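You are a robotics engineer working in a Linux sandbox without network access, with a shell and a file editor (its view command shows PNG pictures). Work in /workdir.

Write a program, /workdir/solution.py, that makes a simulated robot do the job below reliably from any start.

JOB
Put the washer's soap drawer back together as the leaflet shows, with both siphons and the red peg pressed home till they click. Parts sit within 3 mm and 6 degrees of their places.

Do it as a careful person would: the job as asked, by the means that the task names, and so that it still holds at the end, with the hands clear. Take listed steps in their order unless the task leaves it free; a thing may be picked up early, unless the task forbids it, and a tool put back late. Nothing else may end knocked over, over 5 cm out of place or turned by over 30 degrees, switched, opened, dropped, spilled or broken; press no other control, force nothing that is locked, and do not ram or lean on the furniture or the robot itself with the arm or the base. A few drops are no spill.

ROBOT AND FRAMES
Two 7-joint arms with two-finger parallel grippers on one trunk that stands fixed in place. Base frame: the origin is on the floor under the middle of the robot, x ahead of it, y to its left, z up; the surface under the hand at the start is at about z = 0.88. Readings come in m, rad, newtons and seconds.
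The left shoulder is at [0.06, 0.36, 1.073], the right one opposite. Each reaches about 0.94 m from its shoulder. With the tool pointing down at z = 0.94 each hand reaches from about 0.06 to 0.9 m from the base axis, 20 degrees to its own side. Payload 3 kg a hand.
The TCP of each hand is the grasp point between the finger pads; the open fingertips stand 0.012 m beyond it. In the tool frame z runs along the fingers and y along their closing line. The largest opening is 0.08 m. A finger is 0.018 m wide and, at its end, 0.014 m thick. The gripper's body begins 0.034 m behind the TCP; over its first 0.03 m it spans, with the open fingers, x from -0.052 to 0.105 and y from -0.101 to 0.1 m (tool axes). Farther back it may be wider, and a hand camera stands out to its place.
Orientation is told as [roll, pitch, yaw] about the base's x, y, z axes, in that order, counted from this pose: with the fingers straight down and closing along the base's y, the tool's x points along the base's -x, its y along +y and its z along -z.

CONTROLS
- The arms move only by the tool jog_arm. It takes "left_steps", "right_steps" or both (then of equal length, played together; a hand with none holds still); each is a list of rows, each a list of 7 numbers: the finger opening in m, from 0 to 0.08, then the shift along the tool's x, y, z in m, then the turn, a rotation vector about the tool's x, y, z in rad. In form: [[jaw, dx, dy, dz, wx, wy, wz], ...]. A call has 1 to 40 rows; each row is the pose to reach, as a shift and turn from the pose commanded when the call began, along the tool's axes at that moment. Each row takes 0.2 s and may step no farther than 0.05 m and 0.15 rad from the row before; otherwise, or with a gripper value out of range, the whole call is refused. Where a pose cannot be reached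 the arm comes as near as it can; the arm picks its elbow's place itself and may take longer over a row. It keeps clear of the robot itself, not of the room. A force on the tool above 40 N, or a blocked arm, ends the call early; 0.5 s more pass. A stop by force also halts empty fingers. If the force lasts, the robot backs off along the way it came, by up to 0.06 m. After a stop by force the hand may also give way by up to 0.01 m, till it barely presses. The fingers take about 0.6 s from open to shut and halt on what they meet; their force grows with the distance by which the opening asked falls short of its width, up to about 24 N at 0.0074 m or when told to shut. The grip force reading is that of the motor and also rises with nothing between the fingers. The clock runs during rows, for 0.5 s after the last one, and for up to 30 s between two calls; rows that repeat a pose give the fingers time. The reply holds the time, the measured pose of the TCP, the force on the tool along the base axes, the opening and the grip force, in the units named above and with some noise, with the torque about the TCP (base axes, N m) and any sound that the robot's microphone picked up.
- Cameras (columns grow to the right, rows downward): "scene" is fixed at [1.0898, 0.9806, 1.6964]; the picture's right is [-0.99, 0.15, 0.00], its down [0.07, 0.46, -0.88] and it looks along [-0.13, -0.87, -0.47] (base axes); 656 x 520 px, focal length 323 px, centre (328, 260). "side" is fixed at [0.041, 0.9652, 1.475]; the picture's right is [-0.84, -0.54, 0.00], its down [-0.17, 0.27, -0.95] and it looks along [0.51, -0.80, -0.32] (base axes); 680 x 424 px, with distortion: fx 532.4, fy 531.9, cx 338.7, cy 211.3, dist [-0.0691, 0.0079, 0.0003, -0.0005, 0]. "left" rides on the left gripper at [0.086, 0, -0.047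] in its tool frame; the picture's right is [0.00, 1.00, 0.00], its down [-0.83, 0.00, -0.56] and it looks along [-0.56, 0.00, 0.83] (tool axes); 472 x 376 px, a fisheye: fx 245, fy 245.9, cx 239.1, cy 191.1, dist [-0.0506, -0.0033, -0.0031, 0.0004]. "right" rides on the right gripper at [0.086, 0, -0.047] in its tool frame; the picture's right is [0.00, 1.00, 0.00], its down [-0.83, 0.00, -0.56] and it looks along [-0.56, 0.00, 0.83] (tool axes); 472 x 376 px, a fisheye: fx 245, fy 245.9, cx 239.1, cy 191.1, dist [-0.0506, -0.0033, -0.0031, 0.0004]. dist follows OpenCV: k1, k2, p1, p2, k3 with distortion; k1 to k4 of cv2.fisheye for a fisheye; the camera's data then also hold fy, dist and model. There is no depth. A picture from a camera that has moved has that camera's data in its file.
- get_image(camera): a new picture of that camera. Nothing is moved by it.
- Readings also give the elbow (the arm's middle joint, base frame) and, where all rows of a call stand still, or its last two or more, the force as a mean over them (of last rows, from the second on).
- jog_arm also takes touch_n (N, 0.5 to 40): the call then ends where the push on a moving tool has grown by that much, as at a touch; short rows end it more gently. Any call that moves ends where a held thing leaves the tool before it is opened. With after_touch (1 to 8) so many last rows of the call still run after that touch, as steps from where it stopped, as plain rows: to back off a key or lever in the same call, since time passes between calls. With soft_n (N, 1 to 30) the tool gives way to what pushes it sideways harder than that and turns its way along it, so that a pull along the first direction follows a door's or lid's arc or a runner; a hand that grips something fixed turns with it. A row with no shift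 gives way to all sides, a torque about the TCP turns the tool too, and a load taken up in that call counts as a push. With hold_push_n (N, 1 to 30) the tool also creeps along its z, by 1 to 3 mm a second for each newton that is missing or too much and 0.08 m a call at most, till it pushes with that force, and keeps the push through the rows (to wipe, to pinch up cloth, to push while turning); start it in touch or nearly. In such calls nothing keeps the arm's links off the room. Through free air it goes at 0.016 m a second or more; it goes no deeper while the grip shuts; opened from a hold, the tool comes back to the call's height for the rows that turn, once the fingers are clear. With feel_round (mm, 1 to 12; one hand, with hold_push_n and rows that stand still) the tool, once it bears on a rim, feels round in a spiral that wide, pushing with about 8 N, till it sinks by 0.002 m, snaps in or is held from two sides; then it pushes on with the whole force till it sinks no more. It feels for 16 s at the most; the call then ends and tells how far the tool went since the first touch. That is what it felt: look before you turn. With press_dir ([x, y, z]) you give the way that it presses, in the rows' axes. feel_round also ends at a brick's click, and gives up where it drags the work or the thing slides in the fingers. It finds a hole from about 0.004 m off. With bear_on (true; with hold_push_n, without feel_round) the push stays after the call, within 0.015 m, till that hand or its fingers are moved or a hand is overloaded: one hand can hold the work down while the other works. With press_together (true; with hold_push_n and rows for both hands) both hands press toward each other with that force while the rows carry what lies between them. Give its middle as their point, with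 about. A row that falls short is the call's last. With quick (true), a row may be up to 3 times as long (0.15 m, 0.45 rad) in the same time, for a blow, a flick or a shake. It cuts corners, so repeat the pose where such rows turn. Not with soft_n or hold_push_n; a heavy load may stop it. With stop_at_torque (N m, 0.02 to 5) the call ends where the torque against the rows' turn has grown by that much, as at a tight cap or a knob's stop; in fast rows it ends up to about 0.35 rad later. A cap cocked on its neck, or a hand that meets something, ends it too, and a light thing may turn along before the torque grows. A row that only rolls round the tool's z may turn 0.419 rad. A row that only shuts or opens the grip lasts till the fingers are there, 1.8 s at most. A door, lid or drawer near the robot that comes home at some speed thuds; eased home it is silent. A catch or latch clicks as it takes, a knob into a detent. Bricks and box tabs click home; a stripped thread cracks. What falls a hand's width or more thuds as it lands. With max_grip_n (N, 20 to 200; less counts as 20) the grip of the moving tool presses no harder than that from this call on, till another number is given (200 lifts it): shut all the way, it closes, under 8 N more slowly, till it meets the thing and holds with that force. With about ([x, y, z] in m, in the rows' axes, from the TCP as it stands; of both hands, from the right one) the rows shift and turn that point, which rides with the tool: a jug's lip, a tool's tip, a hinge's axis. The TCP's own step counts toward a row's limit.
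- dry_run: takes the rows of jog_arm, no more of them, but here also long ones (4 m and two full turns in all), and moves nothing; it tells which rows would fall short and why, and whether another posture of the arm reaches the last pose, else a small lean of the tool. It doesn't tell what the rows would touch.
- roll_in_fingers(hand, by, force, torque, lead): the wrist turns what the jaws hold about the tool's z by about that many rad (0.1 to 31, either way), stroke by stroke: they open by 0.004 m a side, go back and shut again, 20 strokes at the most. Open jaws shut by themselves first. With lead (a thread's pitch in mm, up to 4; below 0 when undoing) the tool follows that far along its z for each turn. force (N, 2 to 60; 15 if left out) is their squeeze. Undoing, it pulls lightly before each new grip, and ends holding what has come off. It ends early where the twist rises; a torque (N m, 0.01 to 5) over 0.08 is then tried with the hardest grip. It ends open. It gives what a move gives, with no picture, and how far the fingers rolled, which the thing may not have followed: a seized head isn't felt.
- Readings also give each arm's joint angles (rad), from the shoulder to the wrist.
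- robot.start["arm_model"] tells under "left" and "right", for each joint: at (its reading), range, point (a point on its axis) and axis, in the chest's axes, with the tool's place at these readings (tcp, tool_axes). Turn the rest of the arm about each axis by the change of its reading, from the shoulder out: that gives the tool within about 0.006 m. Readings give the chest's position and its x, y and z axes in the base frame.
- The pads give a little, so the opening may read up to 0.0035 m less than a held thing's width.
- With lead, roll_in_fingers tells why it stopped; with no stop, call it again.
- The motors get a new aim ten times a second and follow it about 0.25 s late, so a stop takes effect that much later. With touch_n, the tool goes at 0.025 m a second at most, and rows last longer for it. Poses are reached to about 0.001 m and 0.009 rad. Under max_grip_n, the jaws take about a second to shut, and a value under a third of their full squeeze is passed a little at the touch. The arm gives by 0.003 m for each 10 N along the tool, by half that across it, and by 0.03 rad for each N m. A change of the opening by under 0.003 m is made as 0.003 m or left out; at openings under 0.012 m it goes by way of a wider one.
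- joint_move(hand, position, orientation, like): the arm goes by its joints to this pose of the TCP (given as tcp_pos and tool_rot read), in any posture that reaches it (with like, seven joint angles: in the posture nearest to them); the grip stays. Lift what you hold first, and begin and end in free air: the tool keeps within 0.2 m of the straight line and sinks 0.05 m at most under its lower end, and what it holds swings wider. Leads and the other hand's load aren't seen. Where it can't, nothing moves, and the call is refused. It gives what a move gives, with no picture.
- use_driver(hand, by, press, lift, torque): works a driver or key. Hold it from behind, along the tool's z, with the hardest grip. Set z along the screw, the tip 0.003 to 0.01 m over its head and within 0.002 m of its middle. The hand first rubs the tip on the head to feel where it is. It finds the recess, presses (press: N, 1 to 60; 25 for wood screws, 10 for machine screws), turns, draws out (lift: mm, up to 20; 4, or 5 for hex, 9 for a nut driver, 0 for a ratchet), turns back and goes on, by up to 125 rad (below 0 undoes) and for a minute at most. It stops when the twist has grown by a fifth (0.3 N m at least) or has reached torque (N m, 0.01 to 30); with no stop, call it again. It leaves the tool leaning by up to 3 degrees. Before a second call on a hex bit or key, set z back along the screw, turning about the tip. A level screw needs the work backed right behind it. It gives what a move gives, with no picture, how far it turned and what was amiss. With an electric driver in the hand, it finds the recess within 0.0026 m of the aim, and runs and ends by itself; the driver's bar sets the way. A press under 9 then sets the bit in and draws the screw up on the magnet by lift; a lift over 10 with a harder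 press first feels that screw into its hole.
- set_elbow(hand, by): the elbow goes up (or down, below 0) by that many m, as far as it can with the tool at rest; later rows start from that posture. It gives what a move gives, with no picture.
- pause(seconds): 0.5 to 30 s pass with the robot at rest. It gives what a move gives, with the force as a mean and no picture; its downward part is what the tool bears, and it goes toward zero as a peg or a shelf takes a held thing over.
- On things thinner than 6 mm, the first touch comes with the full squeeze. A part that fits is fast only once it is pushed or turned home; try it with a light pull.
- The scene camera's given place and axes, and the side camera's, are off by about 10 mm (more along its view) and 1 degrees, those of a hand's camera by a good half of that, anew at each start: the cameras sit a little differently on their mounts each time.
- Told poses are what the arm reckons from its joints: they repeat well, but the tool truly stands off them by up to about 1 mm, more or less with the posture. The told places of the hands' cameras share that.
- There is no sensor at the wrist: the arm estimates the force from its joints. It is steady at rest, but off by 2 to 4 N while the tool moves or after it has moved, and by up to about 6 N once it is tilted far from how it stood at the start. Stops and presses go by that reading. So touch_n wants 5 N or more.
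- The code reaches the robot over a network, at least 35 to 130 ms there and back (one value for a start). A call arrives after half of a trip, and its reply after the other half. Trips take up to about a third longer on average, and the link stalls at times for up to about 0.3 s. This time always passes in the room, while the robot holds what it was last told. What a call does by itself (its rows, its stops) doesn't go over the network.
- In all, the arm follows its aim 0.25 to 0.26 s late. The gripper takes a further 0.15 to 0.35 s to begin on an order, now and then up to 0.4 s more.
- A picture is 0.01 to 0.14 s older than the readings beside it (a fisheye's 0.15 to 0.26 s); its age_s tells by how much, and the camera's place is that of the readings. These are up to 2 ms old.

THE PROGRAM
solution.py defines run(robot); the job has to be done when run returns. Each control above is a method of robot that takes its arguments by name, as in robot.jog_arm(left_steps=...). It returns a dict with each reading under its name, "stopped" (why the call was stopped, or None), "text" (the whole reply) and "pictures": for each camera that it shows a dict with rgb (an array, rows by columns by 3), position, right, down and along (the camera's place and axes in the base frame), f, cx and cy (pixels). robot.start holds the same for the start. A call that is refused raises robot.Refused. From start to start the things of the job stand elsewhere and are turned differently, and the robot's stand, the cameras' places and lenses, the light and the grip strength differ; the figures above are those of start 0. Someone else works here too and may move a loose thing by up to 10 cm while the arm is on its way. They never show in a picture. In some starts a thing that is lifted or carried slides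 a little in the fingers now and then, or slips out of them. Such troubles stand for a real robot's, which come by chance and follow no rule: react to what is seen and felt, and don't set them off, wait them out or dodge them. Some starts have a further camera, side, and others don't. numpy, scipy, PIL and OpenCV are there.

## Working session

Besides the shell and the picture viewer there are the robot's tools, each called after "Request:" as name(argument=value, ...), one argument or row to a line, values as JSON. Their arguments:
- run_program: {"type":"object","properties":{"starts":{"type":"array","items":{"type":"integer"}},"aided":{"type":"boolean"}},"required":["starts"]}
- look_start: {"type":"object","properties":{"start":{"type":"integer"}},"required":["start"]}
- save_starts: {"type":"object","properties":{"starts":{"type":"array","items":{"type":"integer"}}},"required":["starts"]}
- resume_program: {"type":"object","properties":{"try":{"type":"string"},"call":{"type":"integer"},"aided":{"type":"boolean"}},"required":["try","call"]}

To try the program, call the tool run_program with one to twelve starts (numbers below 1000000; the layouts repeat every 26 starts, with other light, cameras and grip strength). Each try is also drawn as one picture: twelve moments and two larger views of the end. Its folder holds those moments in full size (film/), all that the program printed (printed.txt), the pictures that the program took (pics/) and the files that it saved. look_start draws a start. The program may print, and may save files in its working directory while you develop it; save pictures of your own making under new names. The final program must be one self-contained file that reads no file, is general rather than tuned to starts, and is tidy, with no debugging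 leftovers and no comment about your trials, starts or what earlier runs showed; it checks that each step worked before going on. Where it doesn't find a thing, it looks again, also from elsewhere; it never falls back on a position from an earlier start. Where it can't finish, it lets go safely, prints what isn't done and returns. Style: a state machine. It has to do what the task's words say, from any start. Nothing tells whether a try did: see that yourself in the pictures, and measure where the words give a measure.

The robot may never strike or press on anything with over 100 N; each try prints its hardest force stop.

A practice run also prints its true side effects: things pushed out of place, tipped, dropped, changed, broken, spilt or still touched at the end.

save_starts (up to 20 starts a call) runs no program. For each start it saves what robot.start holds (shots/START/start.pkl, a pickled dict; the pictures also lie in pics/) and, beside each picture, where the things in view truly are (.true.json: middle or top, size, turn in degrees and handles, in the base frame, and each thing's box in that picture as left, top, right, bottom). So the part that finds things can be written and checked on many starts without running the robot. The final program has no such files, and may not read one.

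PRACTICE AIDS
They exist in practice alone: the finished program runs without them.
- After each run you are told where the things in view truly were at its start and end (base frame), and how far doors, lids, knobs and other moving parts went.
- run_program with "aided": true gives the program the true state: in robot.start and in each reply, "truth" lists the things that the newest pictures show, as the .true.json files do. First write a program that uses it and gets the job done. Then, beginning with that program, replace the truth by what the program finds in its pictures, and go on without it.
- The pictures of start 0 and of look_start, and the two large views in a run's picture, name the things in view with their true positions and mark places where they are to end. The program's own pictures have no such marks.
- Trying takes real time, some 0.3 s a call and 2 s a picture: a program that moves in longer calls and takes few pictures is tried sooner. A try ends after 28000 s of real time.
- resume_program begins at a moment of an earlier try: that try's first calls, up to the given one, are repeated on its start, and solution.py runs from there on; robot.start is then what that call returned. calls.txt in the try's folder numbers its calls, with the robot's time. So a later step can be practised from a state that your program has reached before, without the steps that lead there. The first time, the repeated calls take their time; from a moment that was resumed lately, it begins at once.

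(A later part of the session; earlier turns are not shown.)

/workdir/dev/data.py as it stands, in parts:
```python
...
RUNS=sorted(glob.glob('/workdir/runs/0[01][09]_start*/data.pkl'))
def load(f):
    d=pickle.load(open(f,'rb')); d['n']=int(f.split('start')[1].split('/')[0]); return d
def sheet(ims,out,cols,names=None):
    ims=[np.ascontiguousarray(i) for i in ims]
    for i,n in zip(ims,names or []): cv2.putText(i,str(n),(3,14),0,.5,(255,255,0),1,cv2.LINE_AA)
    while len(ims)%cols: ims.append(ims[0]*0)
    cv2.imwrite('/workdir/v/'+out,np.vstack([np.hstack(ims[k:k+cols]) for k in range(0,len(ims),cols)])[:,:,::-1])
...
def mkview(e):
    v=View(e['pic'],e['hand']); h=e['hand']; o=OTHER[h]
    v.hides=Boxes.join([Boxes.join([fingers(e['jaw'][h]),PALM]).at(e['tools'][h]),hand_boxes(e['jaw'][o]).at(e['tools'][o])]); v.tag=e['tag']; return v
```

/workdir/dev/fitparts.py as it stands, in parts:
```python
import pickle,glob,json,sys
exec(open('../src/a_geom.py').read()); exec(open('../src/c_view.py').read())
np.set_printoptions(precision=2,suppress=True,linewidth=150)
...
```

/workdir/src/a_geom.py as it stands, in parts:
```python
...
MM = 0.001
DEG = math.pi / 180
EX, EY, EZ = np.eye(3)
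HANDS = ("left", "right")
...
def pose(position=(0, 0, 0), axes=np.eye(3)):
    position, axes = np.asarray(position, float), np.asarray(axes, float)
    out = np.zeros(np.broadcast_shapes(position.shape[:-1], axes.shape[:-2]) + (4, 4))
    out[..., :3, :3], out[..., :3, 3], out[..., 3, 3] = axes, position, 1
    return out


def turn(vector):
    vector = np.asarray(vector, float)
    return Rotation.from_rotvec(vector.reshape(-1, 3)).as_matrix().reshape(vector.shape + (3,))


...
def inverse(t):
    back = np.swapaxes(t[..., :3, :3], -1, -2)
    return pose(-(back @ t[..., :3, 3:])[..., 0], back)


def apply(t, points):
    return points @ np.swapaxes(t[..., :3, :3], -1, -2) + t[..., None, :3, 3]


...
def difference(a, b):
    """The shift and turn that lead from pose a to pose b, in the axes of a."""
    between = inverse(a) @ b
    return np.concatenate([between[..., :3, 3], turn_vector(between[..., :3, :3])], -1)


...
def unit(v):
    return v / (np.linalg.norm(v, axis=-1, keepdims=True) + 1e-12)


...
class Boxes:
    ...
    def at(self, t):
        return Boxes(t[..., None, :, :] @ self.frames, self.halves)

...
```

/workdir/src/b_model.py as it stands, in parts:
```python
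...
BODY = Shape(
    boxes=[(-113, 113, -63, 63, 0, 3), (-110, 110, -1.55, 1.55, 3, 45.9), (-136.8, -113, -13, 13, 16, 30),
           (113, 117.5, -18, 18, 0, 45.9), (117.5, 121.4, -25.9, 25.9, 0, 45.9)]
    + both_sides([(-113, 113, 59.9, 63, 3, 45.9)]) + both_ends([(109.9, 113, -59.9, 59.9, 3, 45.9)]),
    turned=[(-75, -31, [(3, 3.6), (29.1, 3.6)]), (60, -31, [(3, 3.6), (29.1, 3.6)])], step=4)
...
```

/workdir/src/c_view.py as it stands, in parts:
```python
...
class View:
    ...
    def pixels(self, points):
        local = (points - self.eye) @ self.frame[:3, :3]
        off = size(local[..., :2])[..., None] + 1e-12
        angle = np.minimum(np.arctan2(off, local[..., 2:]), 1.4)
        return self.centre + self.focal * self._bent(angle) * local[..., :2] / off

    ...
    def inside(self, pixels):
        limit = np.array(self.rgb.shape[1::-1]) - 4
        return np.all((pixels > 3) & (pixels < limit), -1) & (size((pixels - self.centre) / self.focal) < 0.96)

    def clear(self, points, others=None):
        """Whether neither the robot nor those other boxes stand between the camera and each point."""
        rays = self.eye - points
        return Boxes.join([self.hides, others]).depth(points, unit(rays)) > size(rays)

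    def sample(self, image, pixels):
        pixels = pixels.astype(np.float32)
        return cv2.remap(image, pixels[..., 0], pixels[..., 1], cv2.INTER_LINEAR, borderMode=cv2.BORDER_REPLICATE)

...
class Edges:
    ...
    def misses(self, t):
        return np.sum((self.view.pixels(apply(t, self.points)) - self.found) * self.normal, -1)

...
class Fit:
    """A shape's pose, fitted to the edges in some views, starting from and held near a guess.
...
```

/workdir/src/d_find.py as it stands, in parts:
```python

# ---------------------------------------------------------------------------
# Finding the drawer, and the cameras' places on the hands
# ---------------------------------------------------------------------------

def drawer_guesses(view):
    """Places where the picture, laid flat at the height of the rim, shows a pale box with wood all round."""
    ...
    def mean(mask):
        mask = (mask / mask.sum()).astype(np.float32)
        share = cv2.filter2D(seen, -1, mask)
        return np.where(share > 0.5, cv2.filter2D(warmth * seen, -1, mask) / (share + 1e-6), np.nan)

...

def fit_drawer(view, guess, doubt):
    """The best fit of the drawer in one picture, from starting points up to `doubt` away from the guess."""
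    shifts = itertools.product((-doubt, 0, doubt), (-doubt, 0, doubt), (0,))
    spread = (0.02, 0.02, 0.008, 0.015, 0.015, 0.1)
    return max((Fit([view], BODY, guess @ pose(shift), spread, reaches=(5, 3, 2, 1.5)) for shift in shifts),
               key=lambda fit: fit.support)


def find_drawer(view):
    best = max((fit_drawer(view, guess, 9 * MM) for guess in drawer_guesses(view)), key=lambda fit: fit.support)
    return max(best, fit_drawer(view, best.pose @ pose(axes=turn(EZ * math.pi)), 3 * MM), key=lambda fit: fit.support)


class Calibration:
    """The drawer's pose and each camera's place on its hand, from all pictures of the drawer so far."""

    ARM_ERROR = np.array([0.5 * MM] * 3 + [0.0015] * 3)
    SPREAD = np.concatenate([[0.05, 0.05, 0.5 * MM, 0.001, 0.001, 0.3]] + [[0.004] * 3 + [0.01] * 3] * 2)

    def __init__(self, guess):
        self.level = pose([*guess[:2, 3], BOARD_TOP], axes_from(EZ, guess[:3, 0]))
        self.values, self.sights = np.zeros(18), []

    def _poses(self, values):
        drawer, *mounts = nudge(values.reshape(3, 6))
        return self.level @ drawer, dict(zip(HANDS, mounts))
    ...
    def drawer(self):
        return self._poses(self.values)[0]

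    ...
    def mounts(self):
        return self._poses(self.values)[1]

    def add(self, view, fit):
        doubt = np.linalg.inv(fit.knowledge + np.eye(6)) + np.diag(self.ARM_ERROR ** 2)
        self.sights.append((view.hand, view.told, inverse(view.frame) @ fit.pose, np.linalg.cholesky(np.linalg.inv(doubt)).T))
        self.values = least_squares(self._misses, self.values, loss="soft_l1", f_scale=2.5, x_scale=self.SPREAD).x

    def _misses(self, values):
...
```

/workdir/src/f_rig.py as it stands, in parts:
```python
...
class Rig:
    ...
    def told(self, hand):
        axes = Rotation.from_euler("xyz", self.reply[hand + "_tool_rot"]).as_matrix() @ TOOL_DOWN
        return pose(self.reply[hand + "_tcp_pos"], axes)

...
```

```bash
cd /workdir/dev; cat > t_cal.py <<'E'
exec(open('data.py').read())
FL=pose(axes=turn(EZ*math.pi)); out={}
for f in RUNS:
    t0=time.time(); d=load(f); V=[mkview(e) for e in d['log']]
    fits=[find_drawer(v) for v in V[:2]]; best=max(fits,key=lambda f:f.support).pose
    both=[[fit_drawer(v,g,6*MM) for v in V[:2]] for g in(best,best@FL)]; sup=[sum(f.support for f in b) for b in both]
    b=both[int(np.argmax(sup))]; C=Calibration(b[0].pose)
    for v,F in zip(V,b): C.add(v,F)
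    S=[]
    for v in V:
        if v.tag!='cal': continue
        v.frame=v.told@C.mounts[v.hand]; F=fit_drawer(v,C.drawer,5*MM); G=fit_drawer(v,F.pose@FL,2*MM); S.append((F.support,G.support)); C.add(v,F)
    R=[]
    for v in V:
        v.frame=v.told@C.mounts[v.hand]
        if v.tag=='leaflet': continue
        F=Fit([v],BODY,C.drawer,[.0007]*3+[.002]*3,about=v.frame,reaches=(2.5,1.5,1.5)); R.append(np.r_[np.abs(difference(C.drawer,F.pose)[:3]*1e3),F.support]); v.frame=C.drawer@inverse(F.pose)@v.frame
    S=np.array(S); R=np.array(R); e=difference(d['TB'],C.drawer)
    print(d['n'],f'flip {sup[0]-sup[1]:.3f} close {np.min(S[:,0]):.2f} {np.min(S[:,0]-S[:,1]):.3f}',e[:3]*1e3,f'{e[5]/DEG:.2f}',C.values[6:9]*1e3,C.values[12:15]*1e3,'reg',R[:,:3].max(0),R[:,3].min().round(2),f't{time.time()-t0:.0f}')
    out[d['n']]=dict(drawer=C.drawer,frames=[v.frame for v in V],mounts=C.mounts)
pickle.dump(out,open('cal.pkl','wb'))
E
python t_cal.py
```

```text
1 flip 0.348 close 0.87 0.179 [ 1.02  0.46 -0.45] 0.03 [ 0.27  2.12 -1.64] [-3.67  3.25  4.89] reg [0.85 0.76 0.79] 0.71 t9
10 flip 0.156 close 0.52 -0.172 [ 0.02 -0.43 -0.61] -0.05 [ 4.25  5.   -6.14] [  1.01  -0.54 -14.98] reg [0.81 0.9  1.  ] 0.66 t9
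15 flip 0.098 close 0.72 0.144 [0.05 0.4  0.71] -0.05 [-3.22  4.79  9.11] [0.69 8.99 9.83] reg [1.13 1.1  0.99] 0.66 t8
16 flip -0.121 close 0.82 0.148 [ 0.24  0.35 -1.4 ] 0.05 [ 1.17 -0.74 -5.36] [-3.66  2.44  5.15] reg [1.53 0.85 1.18] 0.54 t9
19 flip 0.267 close 0.86 0.133 [-0.18 -0.77 -0.09] -0.08 [ 0.79 -4.76 -3.09] [-1.05 -3.23  8.25] reg [0.54 0.91 0.67] 0.71 t9
21 flip 0.186 close 0.25 -0.133 [ 15.49 -17.42  -0.67] 0.06 [19.9   1.93 -1.93] [ 7.29 10.63 17.59] reg [3.81 1.68 2.75] 0.14 t8
22 flip 0.346 close 0.86 0.160 [-0.04 -0.29 -1.42] -0.04 [-3.78 -3.29 -1.07] [ 2.04  5.22 -6.17] reg [1.15 0.68 0.65] 0.74 t9
25 flip 0.116 close 0.72 0.143 [0.88 0.06 0.35] 0.05 [-0.01  1.7   4.06] [-3.33 -0.52  0.93] reg [0.69 0.64 0.7 ] 0.69 t9
3 flip 0.325 close 0.85 0.151 [ 0.27 -0.65 -1.  ] -0.08 [ 6.7  -1.2   1.13] [-2.17 -0.29 -7.84] reg [0.57 0.97 1.2 ] 0.73 t10
4 flip 0.061 close 0.74 0.130 [-0.24  0.4  -0.08] -0.05 [ 2.97 -0.88  8.43] [-0.42 -2.19  3.76] reg [0.65 0.69 0.83] 0.65 t9
5 flip 0.182 close 0.86 0.128 [ 0.98  0.57 -0.69] 0.04 [ 1.71 -1.67 -1.05] [ 3.82  1.84 -8.11] reg [0.62 0.75 0.81] 0.66 t9
8 flip 0.367 close 0.85 0.145 [-0.33 -0.16 -0.57] -0.06 [-0.7  -0.06  7.51] [ 7.37 -5.98 -4.15] reg [1.   0.94 1.49] 0.7 t9
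9 flip 0.310 close 0.85 0.125 [-0.43 -0.74  0.48] 0.00 [ 0.73  4.43 -4.98] [-0.61 -2.03  3.01] reg [2.   1.72 1.02] 0.7 t10
```

```bash
cd /workdir; python - <<'E'
s=open('src/d_find.py').read()
a=s.index('def fit_drawer'); b=s.index('class Calibration')
s=s[:a]+'''def fit_drawer(view, guess, doubts):
    """The best fit of the drawer in one picture, from starting points ever farther from the guess."""
    spread = (0.02, 0.02, 0.01, 0.015, 0.015, 0.1)
    fits = [Fit([view], BODY, guess, spread, reaches=(5, 3, 2, 1.5))]
    for doubt in doubts:
        if max(fit.support for fit in fits) < 0.8:
            fits += [Fit([view], BODY, guess @ pose((x, y, 0)), spread, reaches=(6, 4, 3, 2, 1.5))
                     for x, y in itertools.product((-doubt, 0, doubt), repeat=2) if x or y]
    return max(fits, key=lambda fit: fit.support)


def find_drawer(views):
    """The drawer's fit in each of the pictures, where all of them together show it best."""
    best = max((fit_drawer(view, guess, [9 * MM]) for view in views for guess in drawer_guesses(view)),
               key=lambda fit: fit.support)
    ways = [[fit_drawer(view, guess, [6 * MM, 14 * MM]) for view in views] for guess in (best.pose, best.pose @ ABOUT_TURN)]
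    return max(ways, key=lambda fits: sum(fit.support for fit in fits))


'''+s[b:]
s=s.replace("[[0.004] * 3 + [0.01] * 3] * 2","[[0.004, 0.004, 0.008] + [0.01] * 3] * 2")
s=s.replace('''        self.values = least_squares(self._misses, self.values, loss="soft_l1", f_scale=2.5, x_scale=self.SPREAD).x
''','''        self.values = least_squares(self._misses, self.values, loss="soft_l1", f_scale=3, x_scale=self.SPREAD).x
''').replace("[0.05, 0.05, 0.5 * MM, 0.001, 0.001, 0.3]","[0.05, 0.05, 0.3 * MM, 0.001, 0.001, 0.3]")
open('src/d_find.py','w').write(s)
s=open('src/a_geom.py').read()
s=s.replace('''

# ---------------------------------------------------------------------------
# Solids made of boxes''','''

def spins(count):
    return pose(axes=turn(np.arange(count)[:, None] * 2 * math.pi / count * EZ))


ABOUT_TURN = spins(2)[1]


# ---------------------------------------------------------------------------
# Solids made of boxes''')
open('src/a_geom.py','w').write(s)
s=open('dev/t_cal.py').read()
a=s.index('    fits=[find'); b=s.index('    for v,F in zip')
s=s[:a]+"    b=find_drawer(V[:2]); C=Calibration(b[0].pose); sup=[f.support for f in b]\n"+s[b:]
s=s.replace("C.drawer,5*MM)","C.drawer,[5*MM,11*MM,18*MM])").replace("F.pose@FL,2*MM","F.pose@FL,[]").replace("flip {sup[0]-sup[1]:.3f}","sup {min(sup):.2f}").replace("C.add(v,F)\n    R","F.support>.6 and C.add(v,F)\n    R")
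open('dev/t_cal.py','w').write(s)
E
cd dev; python t_cal.py
```

```text
1 sup 0.74 close 0.81 0.105 [ 1.23  0.4  -0.07] 0.05 [ 1.05  2.33 -2.32] [-3.68  3.44  4.52] reg [1.56 0.72 0.79] 0.71 t8
10 sup 0.70 close 0.87 0.158 [-0.07 -0.61 -0.41] -0.08 [ 4.05  4.68 -5.95] [  1.05  -0.42 -15.15] reg [0.82 0.81 0.91] 0.66 t9
15 sup 0.72 close 0.72 0.140 [0.04 0.47 0.31] -0.05 [-3.15  4.56  9.46] [ 0.61  8.83 10.19] reg [1.12 1.06 1.03] 0.65 t10
16 sup 0.62 close 0.82 0.146 [ 0.18  0.19 -0.62] 0.01 [ 0.85 -0.47 -6.03] [-3.61  2.69  4.42] reg [1.54 1.11 0.84] 0.53 t8
19 sup 0.70 close 0.86 0.136 [-0.15 -0.76 -0.07] -0.06 [ 0.92 -4.82 -3.14] [-1.11 -3.25  8.25] reg [0.55 0.93 0.69] 0.71 t7
21 sup 0.70 close 0.42 -0.080 [ 0.03 -1.22 -0.05] 0.05 [ 1.27  5.41 -3.92] [ 1.33 -3.15  3.6 ] reg [1.68 1.05 1.48] 0.35 t10
22 sup 0.76 close 0.85 0.165 [-0.02 -0.39 -0.64] -0.07 [-3.83 -2.94 -1.73] [ 2.09  5.77 -6.77] reg [1.23 0.61 0.79] 0.74 t8
25 sup 0.69 close 0.72 0.146 [0.89 0.08 0.19] 0.05 [0.   1.66 4.2 ] [-3.27 -0.58  1.09] reg [0.7  0.66 0.74] 0.69 t12
3 sup 0.76 close 0.85 0.150 [ 0.28 -0.83 -0.48] -0.16 [ 6.78 -0.93  0.71] [-2.26  0.05 -8.31] reg [0.76 0.99 1.02] 0.73 t8
4 sup 0.68 close 0.73 0.136 [-0.3   0.36 -0.02] -0.10 [ 2.76 -0.81  8.47] [-0.43 -2.18  3.71] reg [0.7  0.94 0.91] 0.66 t10
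5 sup 0.68 close 0.86 0.124 [ 0.97  0.46 -0.31] 0.02 [ 1.68 -1.53 -1.39] [ 3.96  1.96 -8.44] reg [0.64 0.74 0.74] 0.67 t8
8 sup 0.82 close 0.85 0.163 [-0.34 -0.19 -0.34] -0.06 [-0.71 -0.03  7.29] [ 7.45 -5.86 -4.33] reg [0.91 0.92 1.44] 0.71 t7
9 sup 0.71 close 0.85 0.129 [-0.44 -0.7   0.25] 0.02 [ 0.73  4.38 -4.79] [-0.61 -2.1   3.23] reg [1.92 1.58 1.04] 0.7 t8
```

```bash
cd /workdir/dev; cat >> data.py <<'E'
CAL=pickle.load(open('/workdir/dev/cal.pkl','rb')) if os.path.exists('/workdir/dev/cal.pkl') else {}
def views(d):
    V=[mkview(e) for e in d['log']]
    for v,fr in zip(V,CAL[d['n']]['frames']): v.frame=fr
    return V
def drawfit(v,F,k=0,sc=2,crop=None):
    im=cv2.resize(v.rgb,None,fx=sc,fy=sc,interpolation=cv2.INTER_CUBIC); e=F.edges[k]; u=v.pixels(apply(F.pose,e.points)); ok=(np.abs(e.misses(F.pose))<.9)&(e.weight>.3)
    for p,o in zip(u,ok): cv2.circle(im,tuple(np.round(((p+.5)*sc-.5)*8).astype(int)),6,(0,255,0) if o else (255,0,0),-1,cv2.LINE_AA,3)
    if crop and len(u):
        c=(u.mean(0)*sc).astype(int); im=np.pad(im,((crop,crop),(crop,crop),(0,0)))[c[1]+crop//2:c[1]+crop//2+crop,c[0]+crop//2:c[0]+crop//2+crop]
    return im
E
cat > s1.py <<'E'
exec(open('data.py').read())
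d=load([f for f in RUNS if 'start21' in f][0]); V=views(d); ims=[];N=[]
for v in V[2:7]+V[12:13]:
    F=Fit([v],BODY,CAL[21]['drawer'],[.001]*3+[.002]*3,about=v.frame); ims.append(drawfit(v,F,sc=1.4)); N.append(round(F.support,2))
sheet(ims,'a.png',3,N)
E
python s1.py
```

```text
(no output)
```

View /workdir/v/a.png

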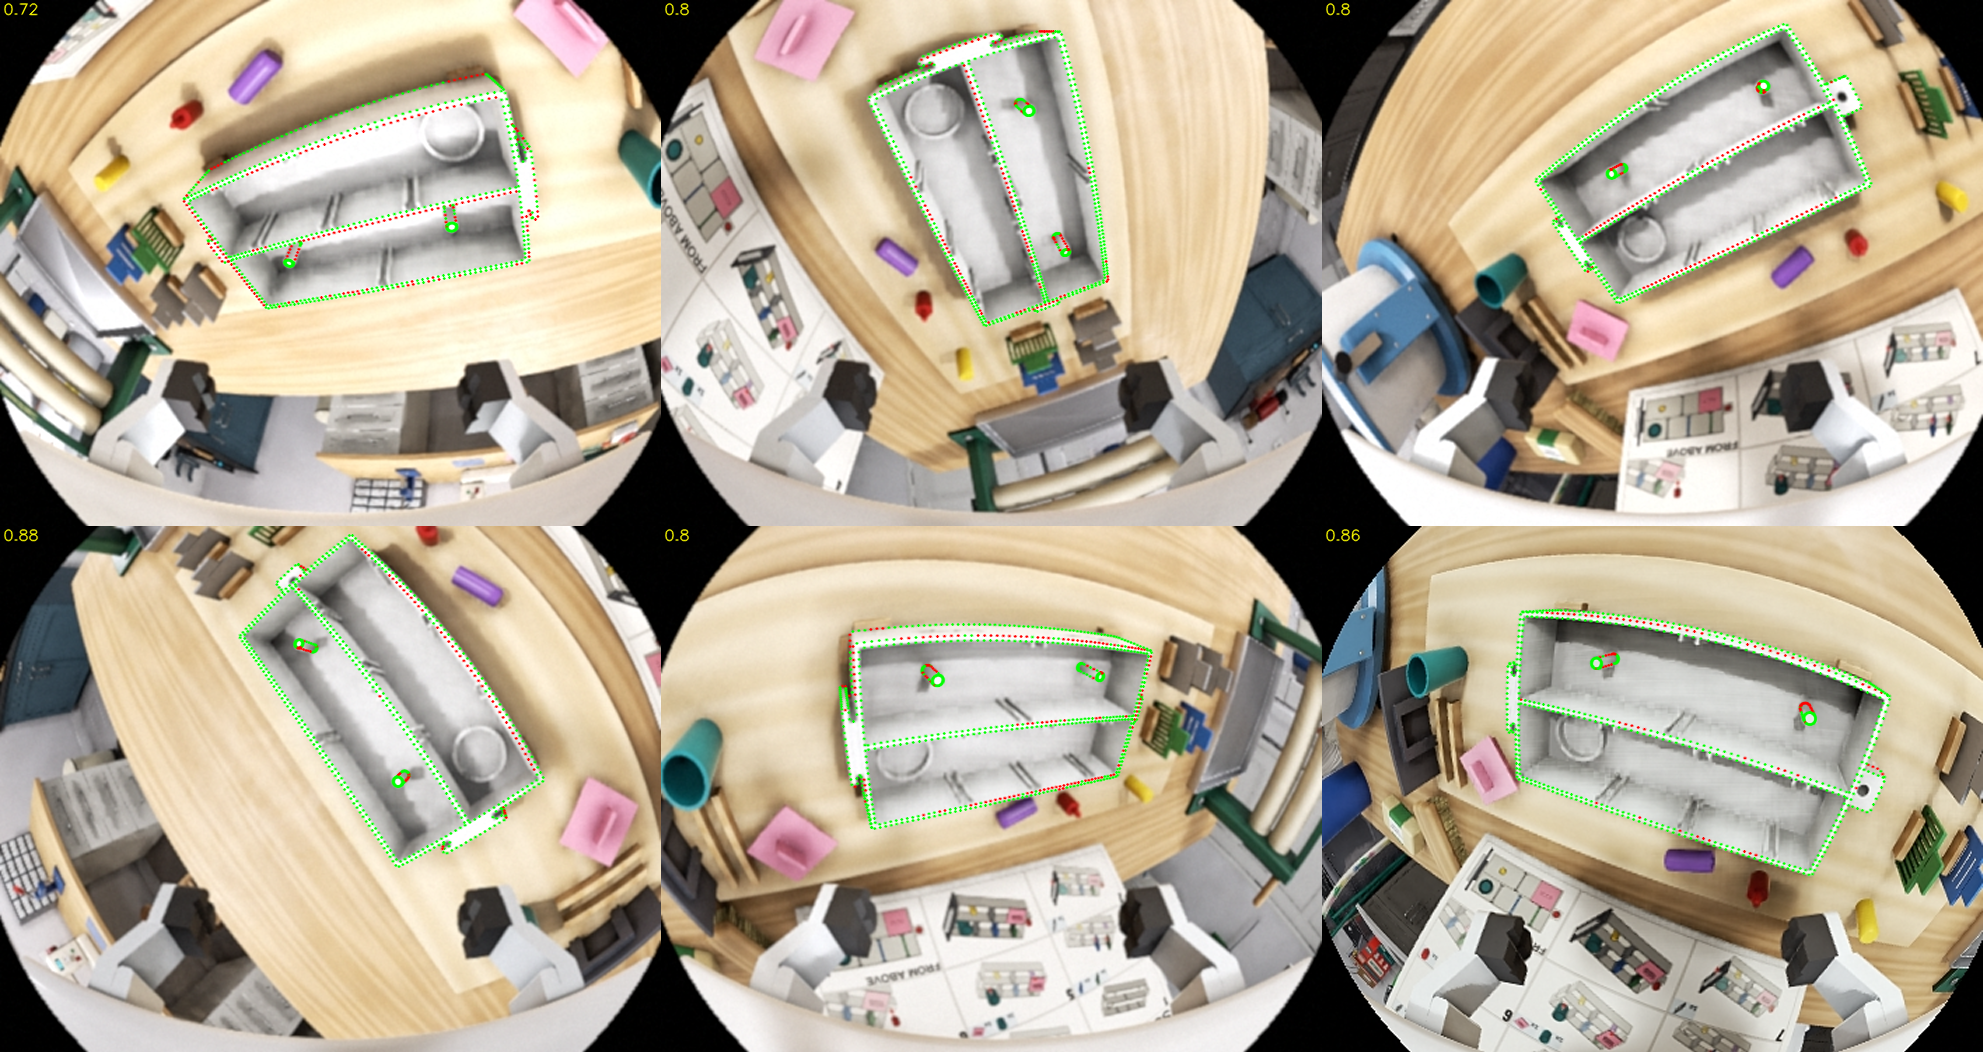

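```bash
cd /workdir/dev; cat > s2.py <<'E'
exec(open('data.py').read())
from collections import defaultdict
S=defaultdict(list)
for f in RUNS:
    d=load(f); V=views(d); TB=CAL[d['n']]['drawer']; W={h:[] for h in HANDS}
    g=np.stack(np.meshgrid(np.arange(-.1,.1,.005),np.arange(-.05,.05,.005),[.045]),-1).reshape(-1,3)
    for v in V:
        if v.tag in('cal','survey'):
            c=v.sample(v.smooth,v.pixels(apply(TB,g))[None])[0]; c=c[c.max(1)<240]; W[v.hand].append(np.r_[np.median(c/c.mean(1,keepdims=True),0),np.median(c)/100])
    print(d['n'],*[f"{np.mean(W[h],0)} sd{np.std(W[h],0)[[0,2,3]]*100}" for h in HANDS])
    for v in V:
        w=np.mean(W[v.hand],0)[:3]
        for t in d['truth']:
            if t['name'].split()[0] in('crank','wringer','dispenser','scrubbing') or t['name'] in('drawer leaflet',): continue
            P=np.array(t['centre'])+np.random.uniform(-.004,.004,(12,3))
            if t['name']=='drawer board': P=apply(TB,np.random.uniform((-.3,-.2,0),(.3,.16,0),(60,3)))
            if t['size'][0]==.004:
                if abs(unit(v.eye-P[0])@TB[:3,0])<.25: continue
                P=np.array(t['centre'])+np.random.uniform(-.01,.01,(12,3))*(1,0,1)+(0,0,.01)
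            u=v.pixels(P); ok=v.inside(u)&v.clear(P,BODY.solid.at(TB))
            if ok.any(): S[t['name']]+=list(v.sample(v.smooth,u[ok][None])[0]/w)
im=np.full((2*500,1440,3),255,np.uint8)
for n,c in S.items():
    c=np.array(c,np.float32); hsv=cv2.cvtColor(c[None]/255,cv2.COLOR_RGB2HSV)[0]; h=(hsv[:,0]+60)%360-60
    print(n.ljust(17),len(c),'h',np.percentile(h,[3,15,50,85,97]).round(),'s',np.percentile(hsv[:,1],[3,15,50,85,97]),'v',np.percentile(hsv[:,2],[3,15,50,85,97]))
    for a,b,cc in zip(h,hsv,c):
        col=[int(min(x,255)) for x in cc[::-1]] if n!='drawer board' else (0,128,255)
        cv2.circle(im,(int((a+60)*4),int(499-b[1]*499)),1,col,-1)
        if n in('divider','drawer front','drawer board'): cv2.circle(im,(int(b[2]*1400),int(999-b[1]*499)),1,{'divider':(255,0,0),'drawer front':(0,0,0),'drawer board':(0,128,255)}[n],-1)
cv2.imwrite('../v/a.png',im)
E
python s2.py
```

```text
1 [1.02 1.   0.98 1.46] sd[ 0.12  0.19 23.39] [0.97 1.01 1.02 1.47] sd[ 0.25  0.34 19.97]
10 [1.05 0.99 0.96 1.36] sd[ 0.42  0.33 18.33] [1.01 1.   0.99 1.49] sd[ 0.49  0.42 18.81]
15 [1.06 1.02 0.93 1.11] sd[ 0.45  0.49 14.06] [1.02 1.01 0.97 1.15] sd[ 0.69  0.68 23.94]
16 [1.03 1.02 0.95 1.4 ] sd[ 0.71  1.04 25.52] [1.03 1.02 0.96 1.67] sd[ 0.49  0.64 18.07]
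19 [1.01 1.01 0.98 1.45] sd[ 0.57  0.58 16.25] [1.02 1.01 0.97 1.58] sd[ 0.44  0.62 15.32]Traceback (most recent call last):
  File "/workdir/dev/s2.py", line 17, in <module>
    if t['size'][0]==.004:
       ~^^^^^^^^
KeyError: 'size'
```

View /workdir/v/a.png

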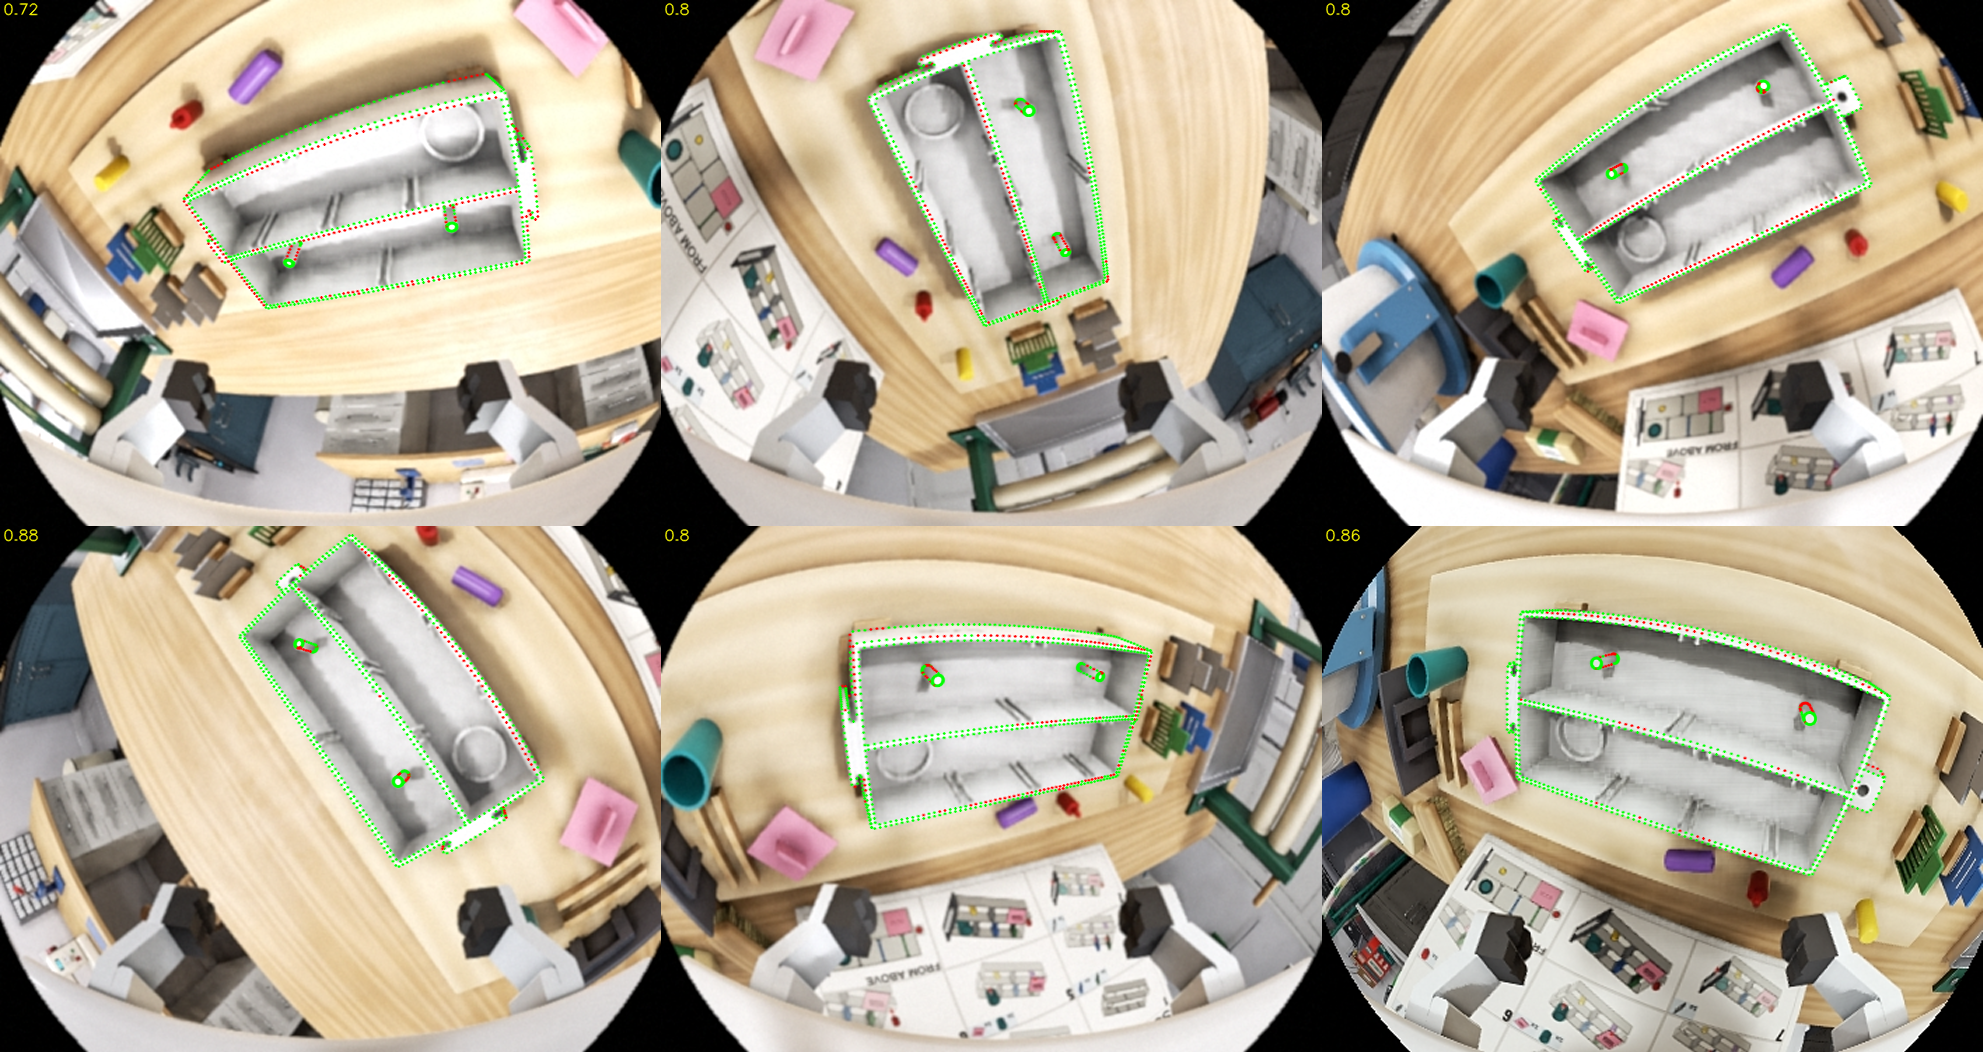

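```bash
cd /workdir/dev; sed -i "s/if t\['name'\].split()\[0\] in/if 'size' not in t or t['name'].split()[0] in/; s/^    print(d\['n'\],\*/    0 and print(d['n'],*/" s2.py; python s2.py
```

```text
softener cover    2469 h [-27. -21. -17. -14. -12.] s [0.26 0.36 0.46 0.54 0.61] v [0.3  0.43 0.6  0.75 0.87]
measuring beaker  2248 h [167. 176. 182. 187. 197.] s [0.33 0.58 0.68 0.79 0.97] v [0.   0.14 0.31 0.48 0.62]
drawer front      1982 h [-31.   2.  34. 238. 274.] s [0.04 0.07 0.14 0.31 0.44] v [0.06 0.09 0.19 0.34 0.63]
softener siphon   1745 h [ 26. 219. 269. 272. 274.] s [0.11 0.36 0.5  0.57 0.65] v [0.23 0.37 0.54 0.7  0.83]
bleach siphon     2265 h [ 42.  46.  50.  53. 104.] s [0.44 0.6  0.71 0.8  0.87] v [0.27 0.53 0.74 0.86 0.95]
release peg       2554 h [-0.  1.  3.  5.  7.] s [0.55 0.68 0.82 0.9  0.94] v [0.3  0.38 0.49 0.6  0.71]
drawer board      8341 h [ -1.  33.  37.  41. 135.] s [0.15 0.21 0.31 0.4  0.59] v [0.22 0.5  0.72 0.83 0.93]
soap bar          972 h [ 44.  48.  77. 130. 158.] s [0.03 0.14 0.24 0.38 0.51] v [0.37 0.48 0.66 0.82 0.96]
divider           3042 h [21. 25. 29. 32. 35.] s [0.08 0.12 0.17 0.23 0.35] v [0.21 0.26 0.33 0.41 0.49]
liquid gate       1221 h [158. 216. 219. 222. 228.] s [0.26 0.37 0.6  0.71 0.74] v [0.26 0.31 0.39 0.49 0.58]
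fluff sieve       1663 h [ 67.  87. 105. 112. 116.] s [0.37 0.47 0.53 0.58 0.65] v [0.17 0.23 0.3  0.36 0.42]
water jug         36 h [222. 223. 223. 223. 223.] s [0.71 0.71 0.71 0.72 0.72] v [0.51 0.51 0.54 0.54 0.54]
```

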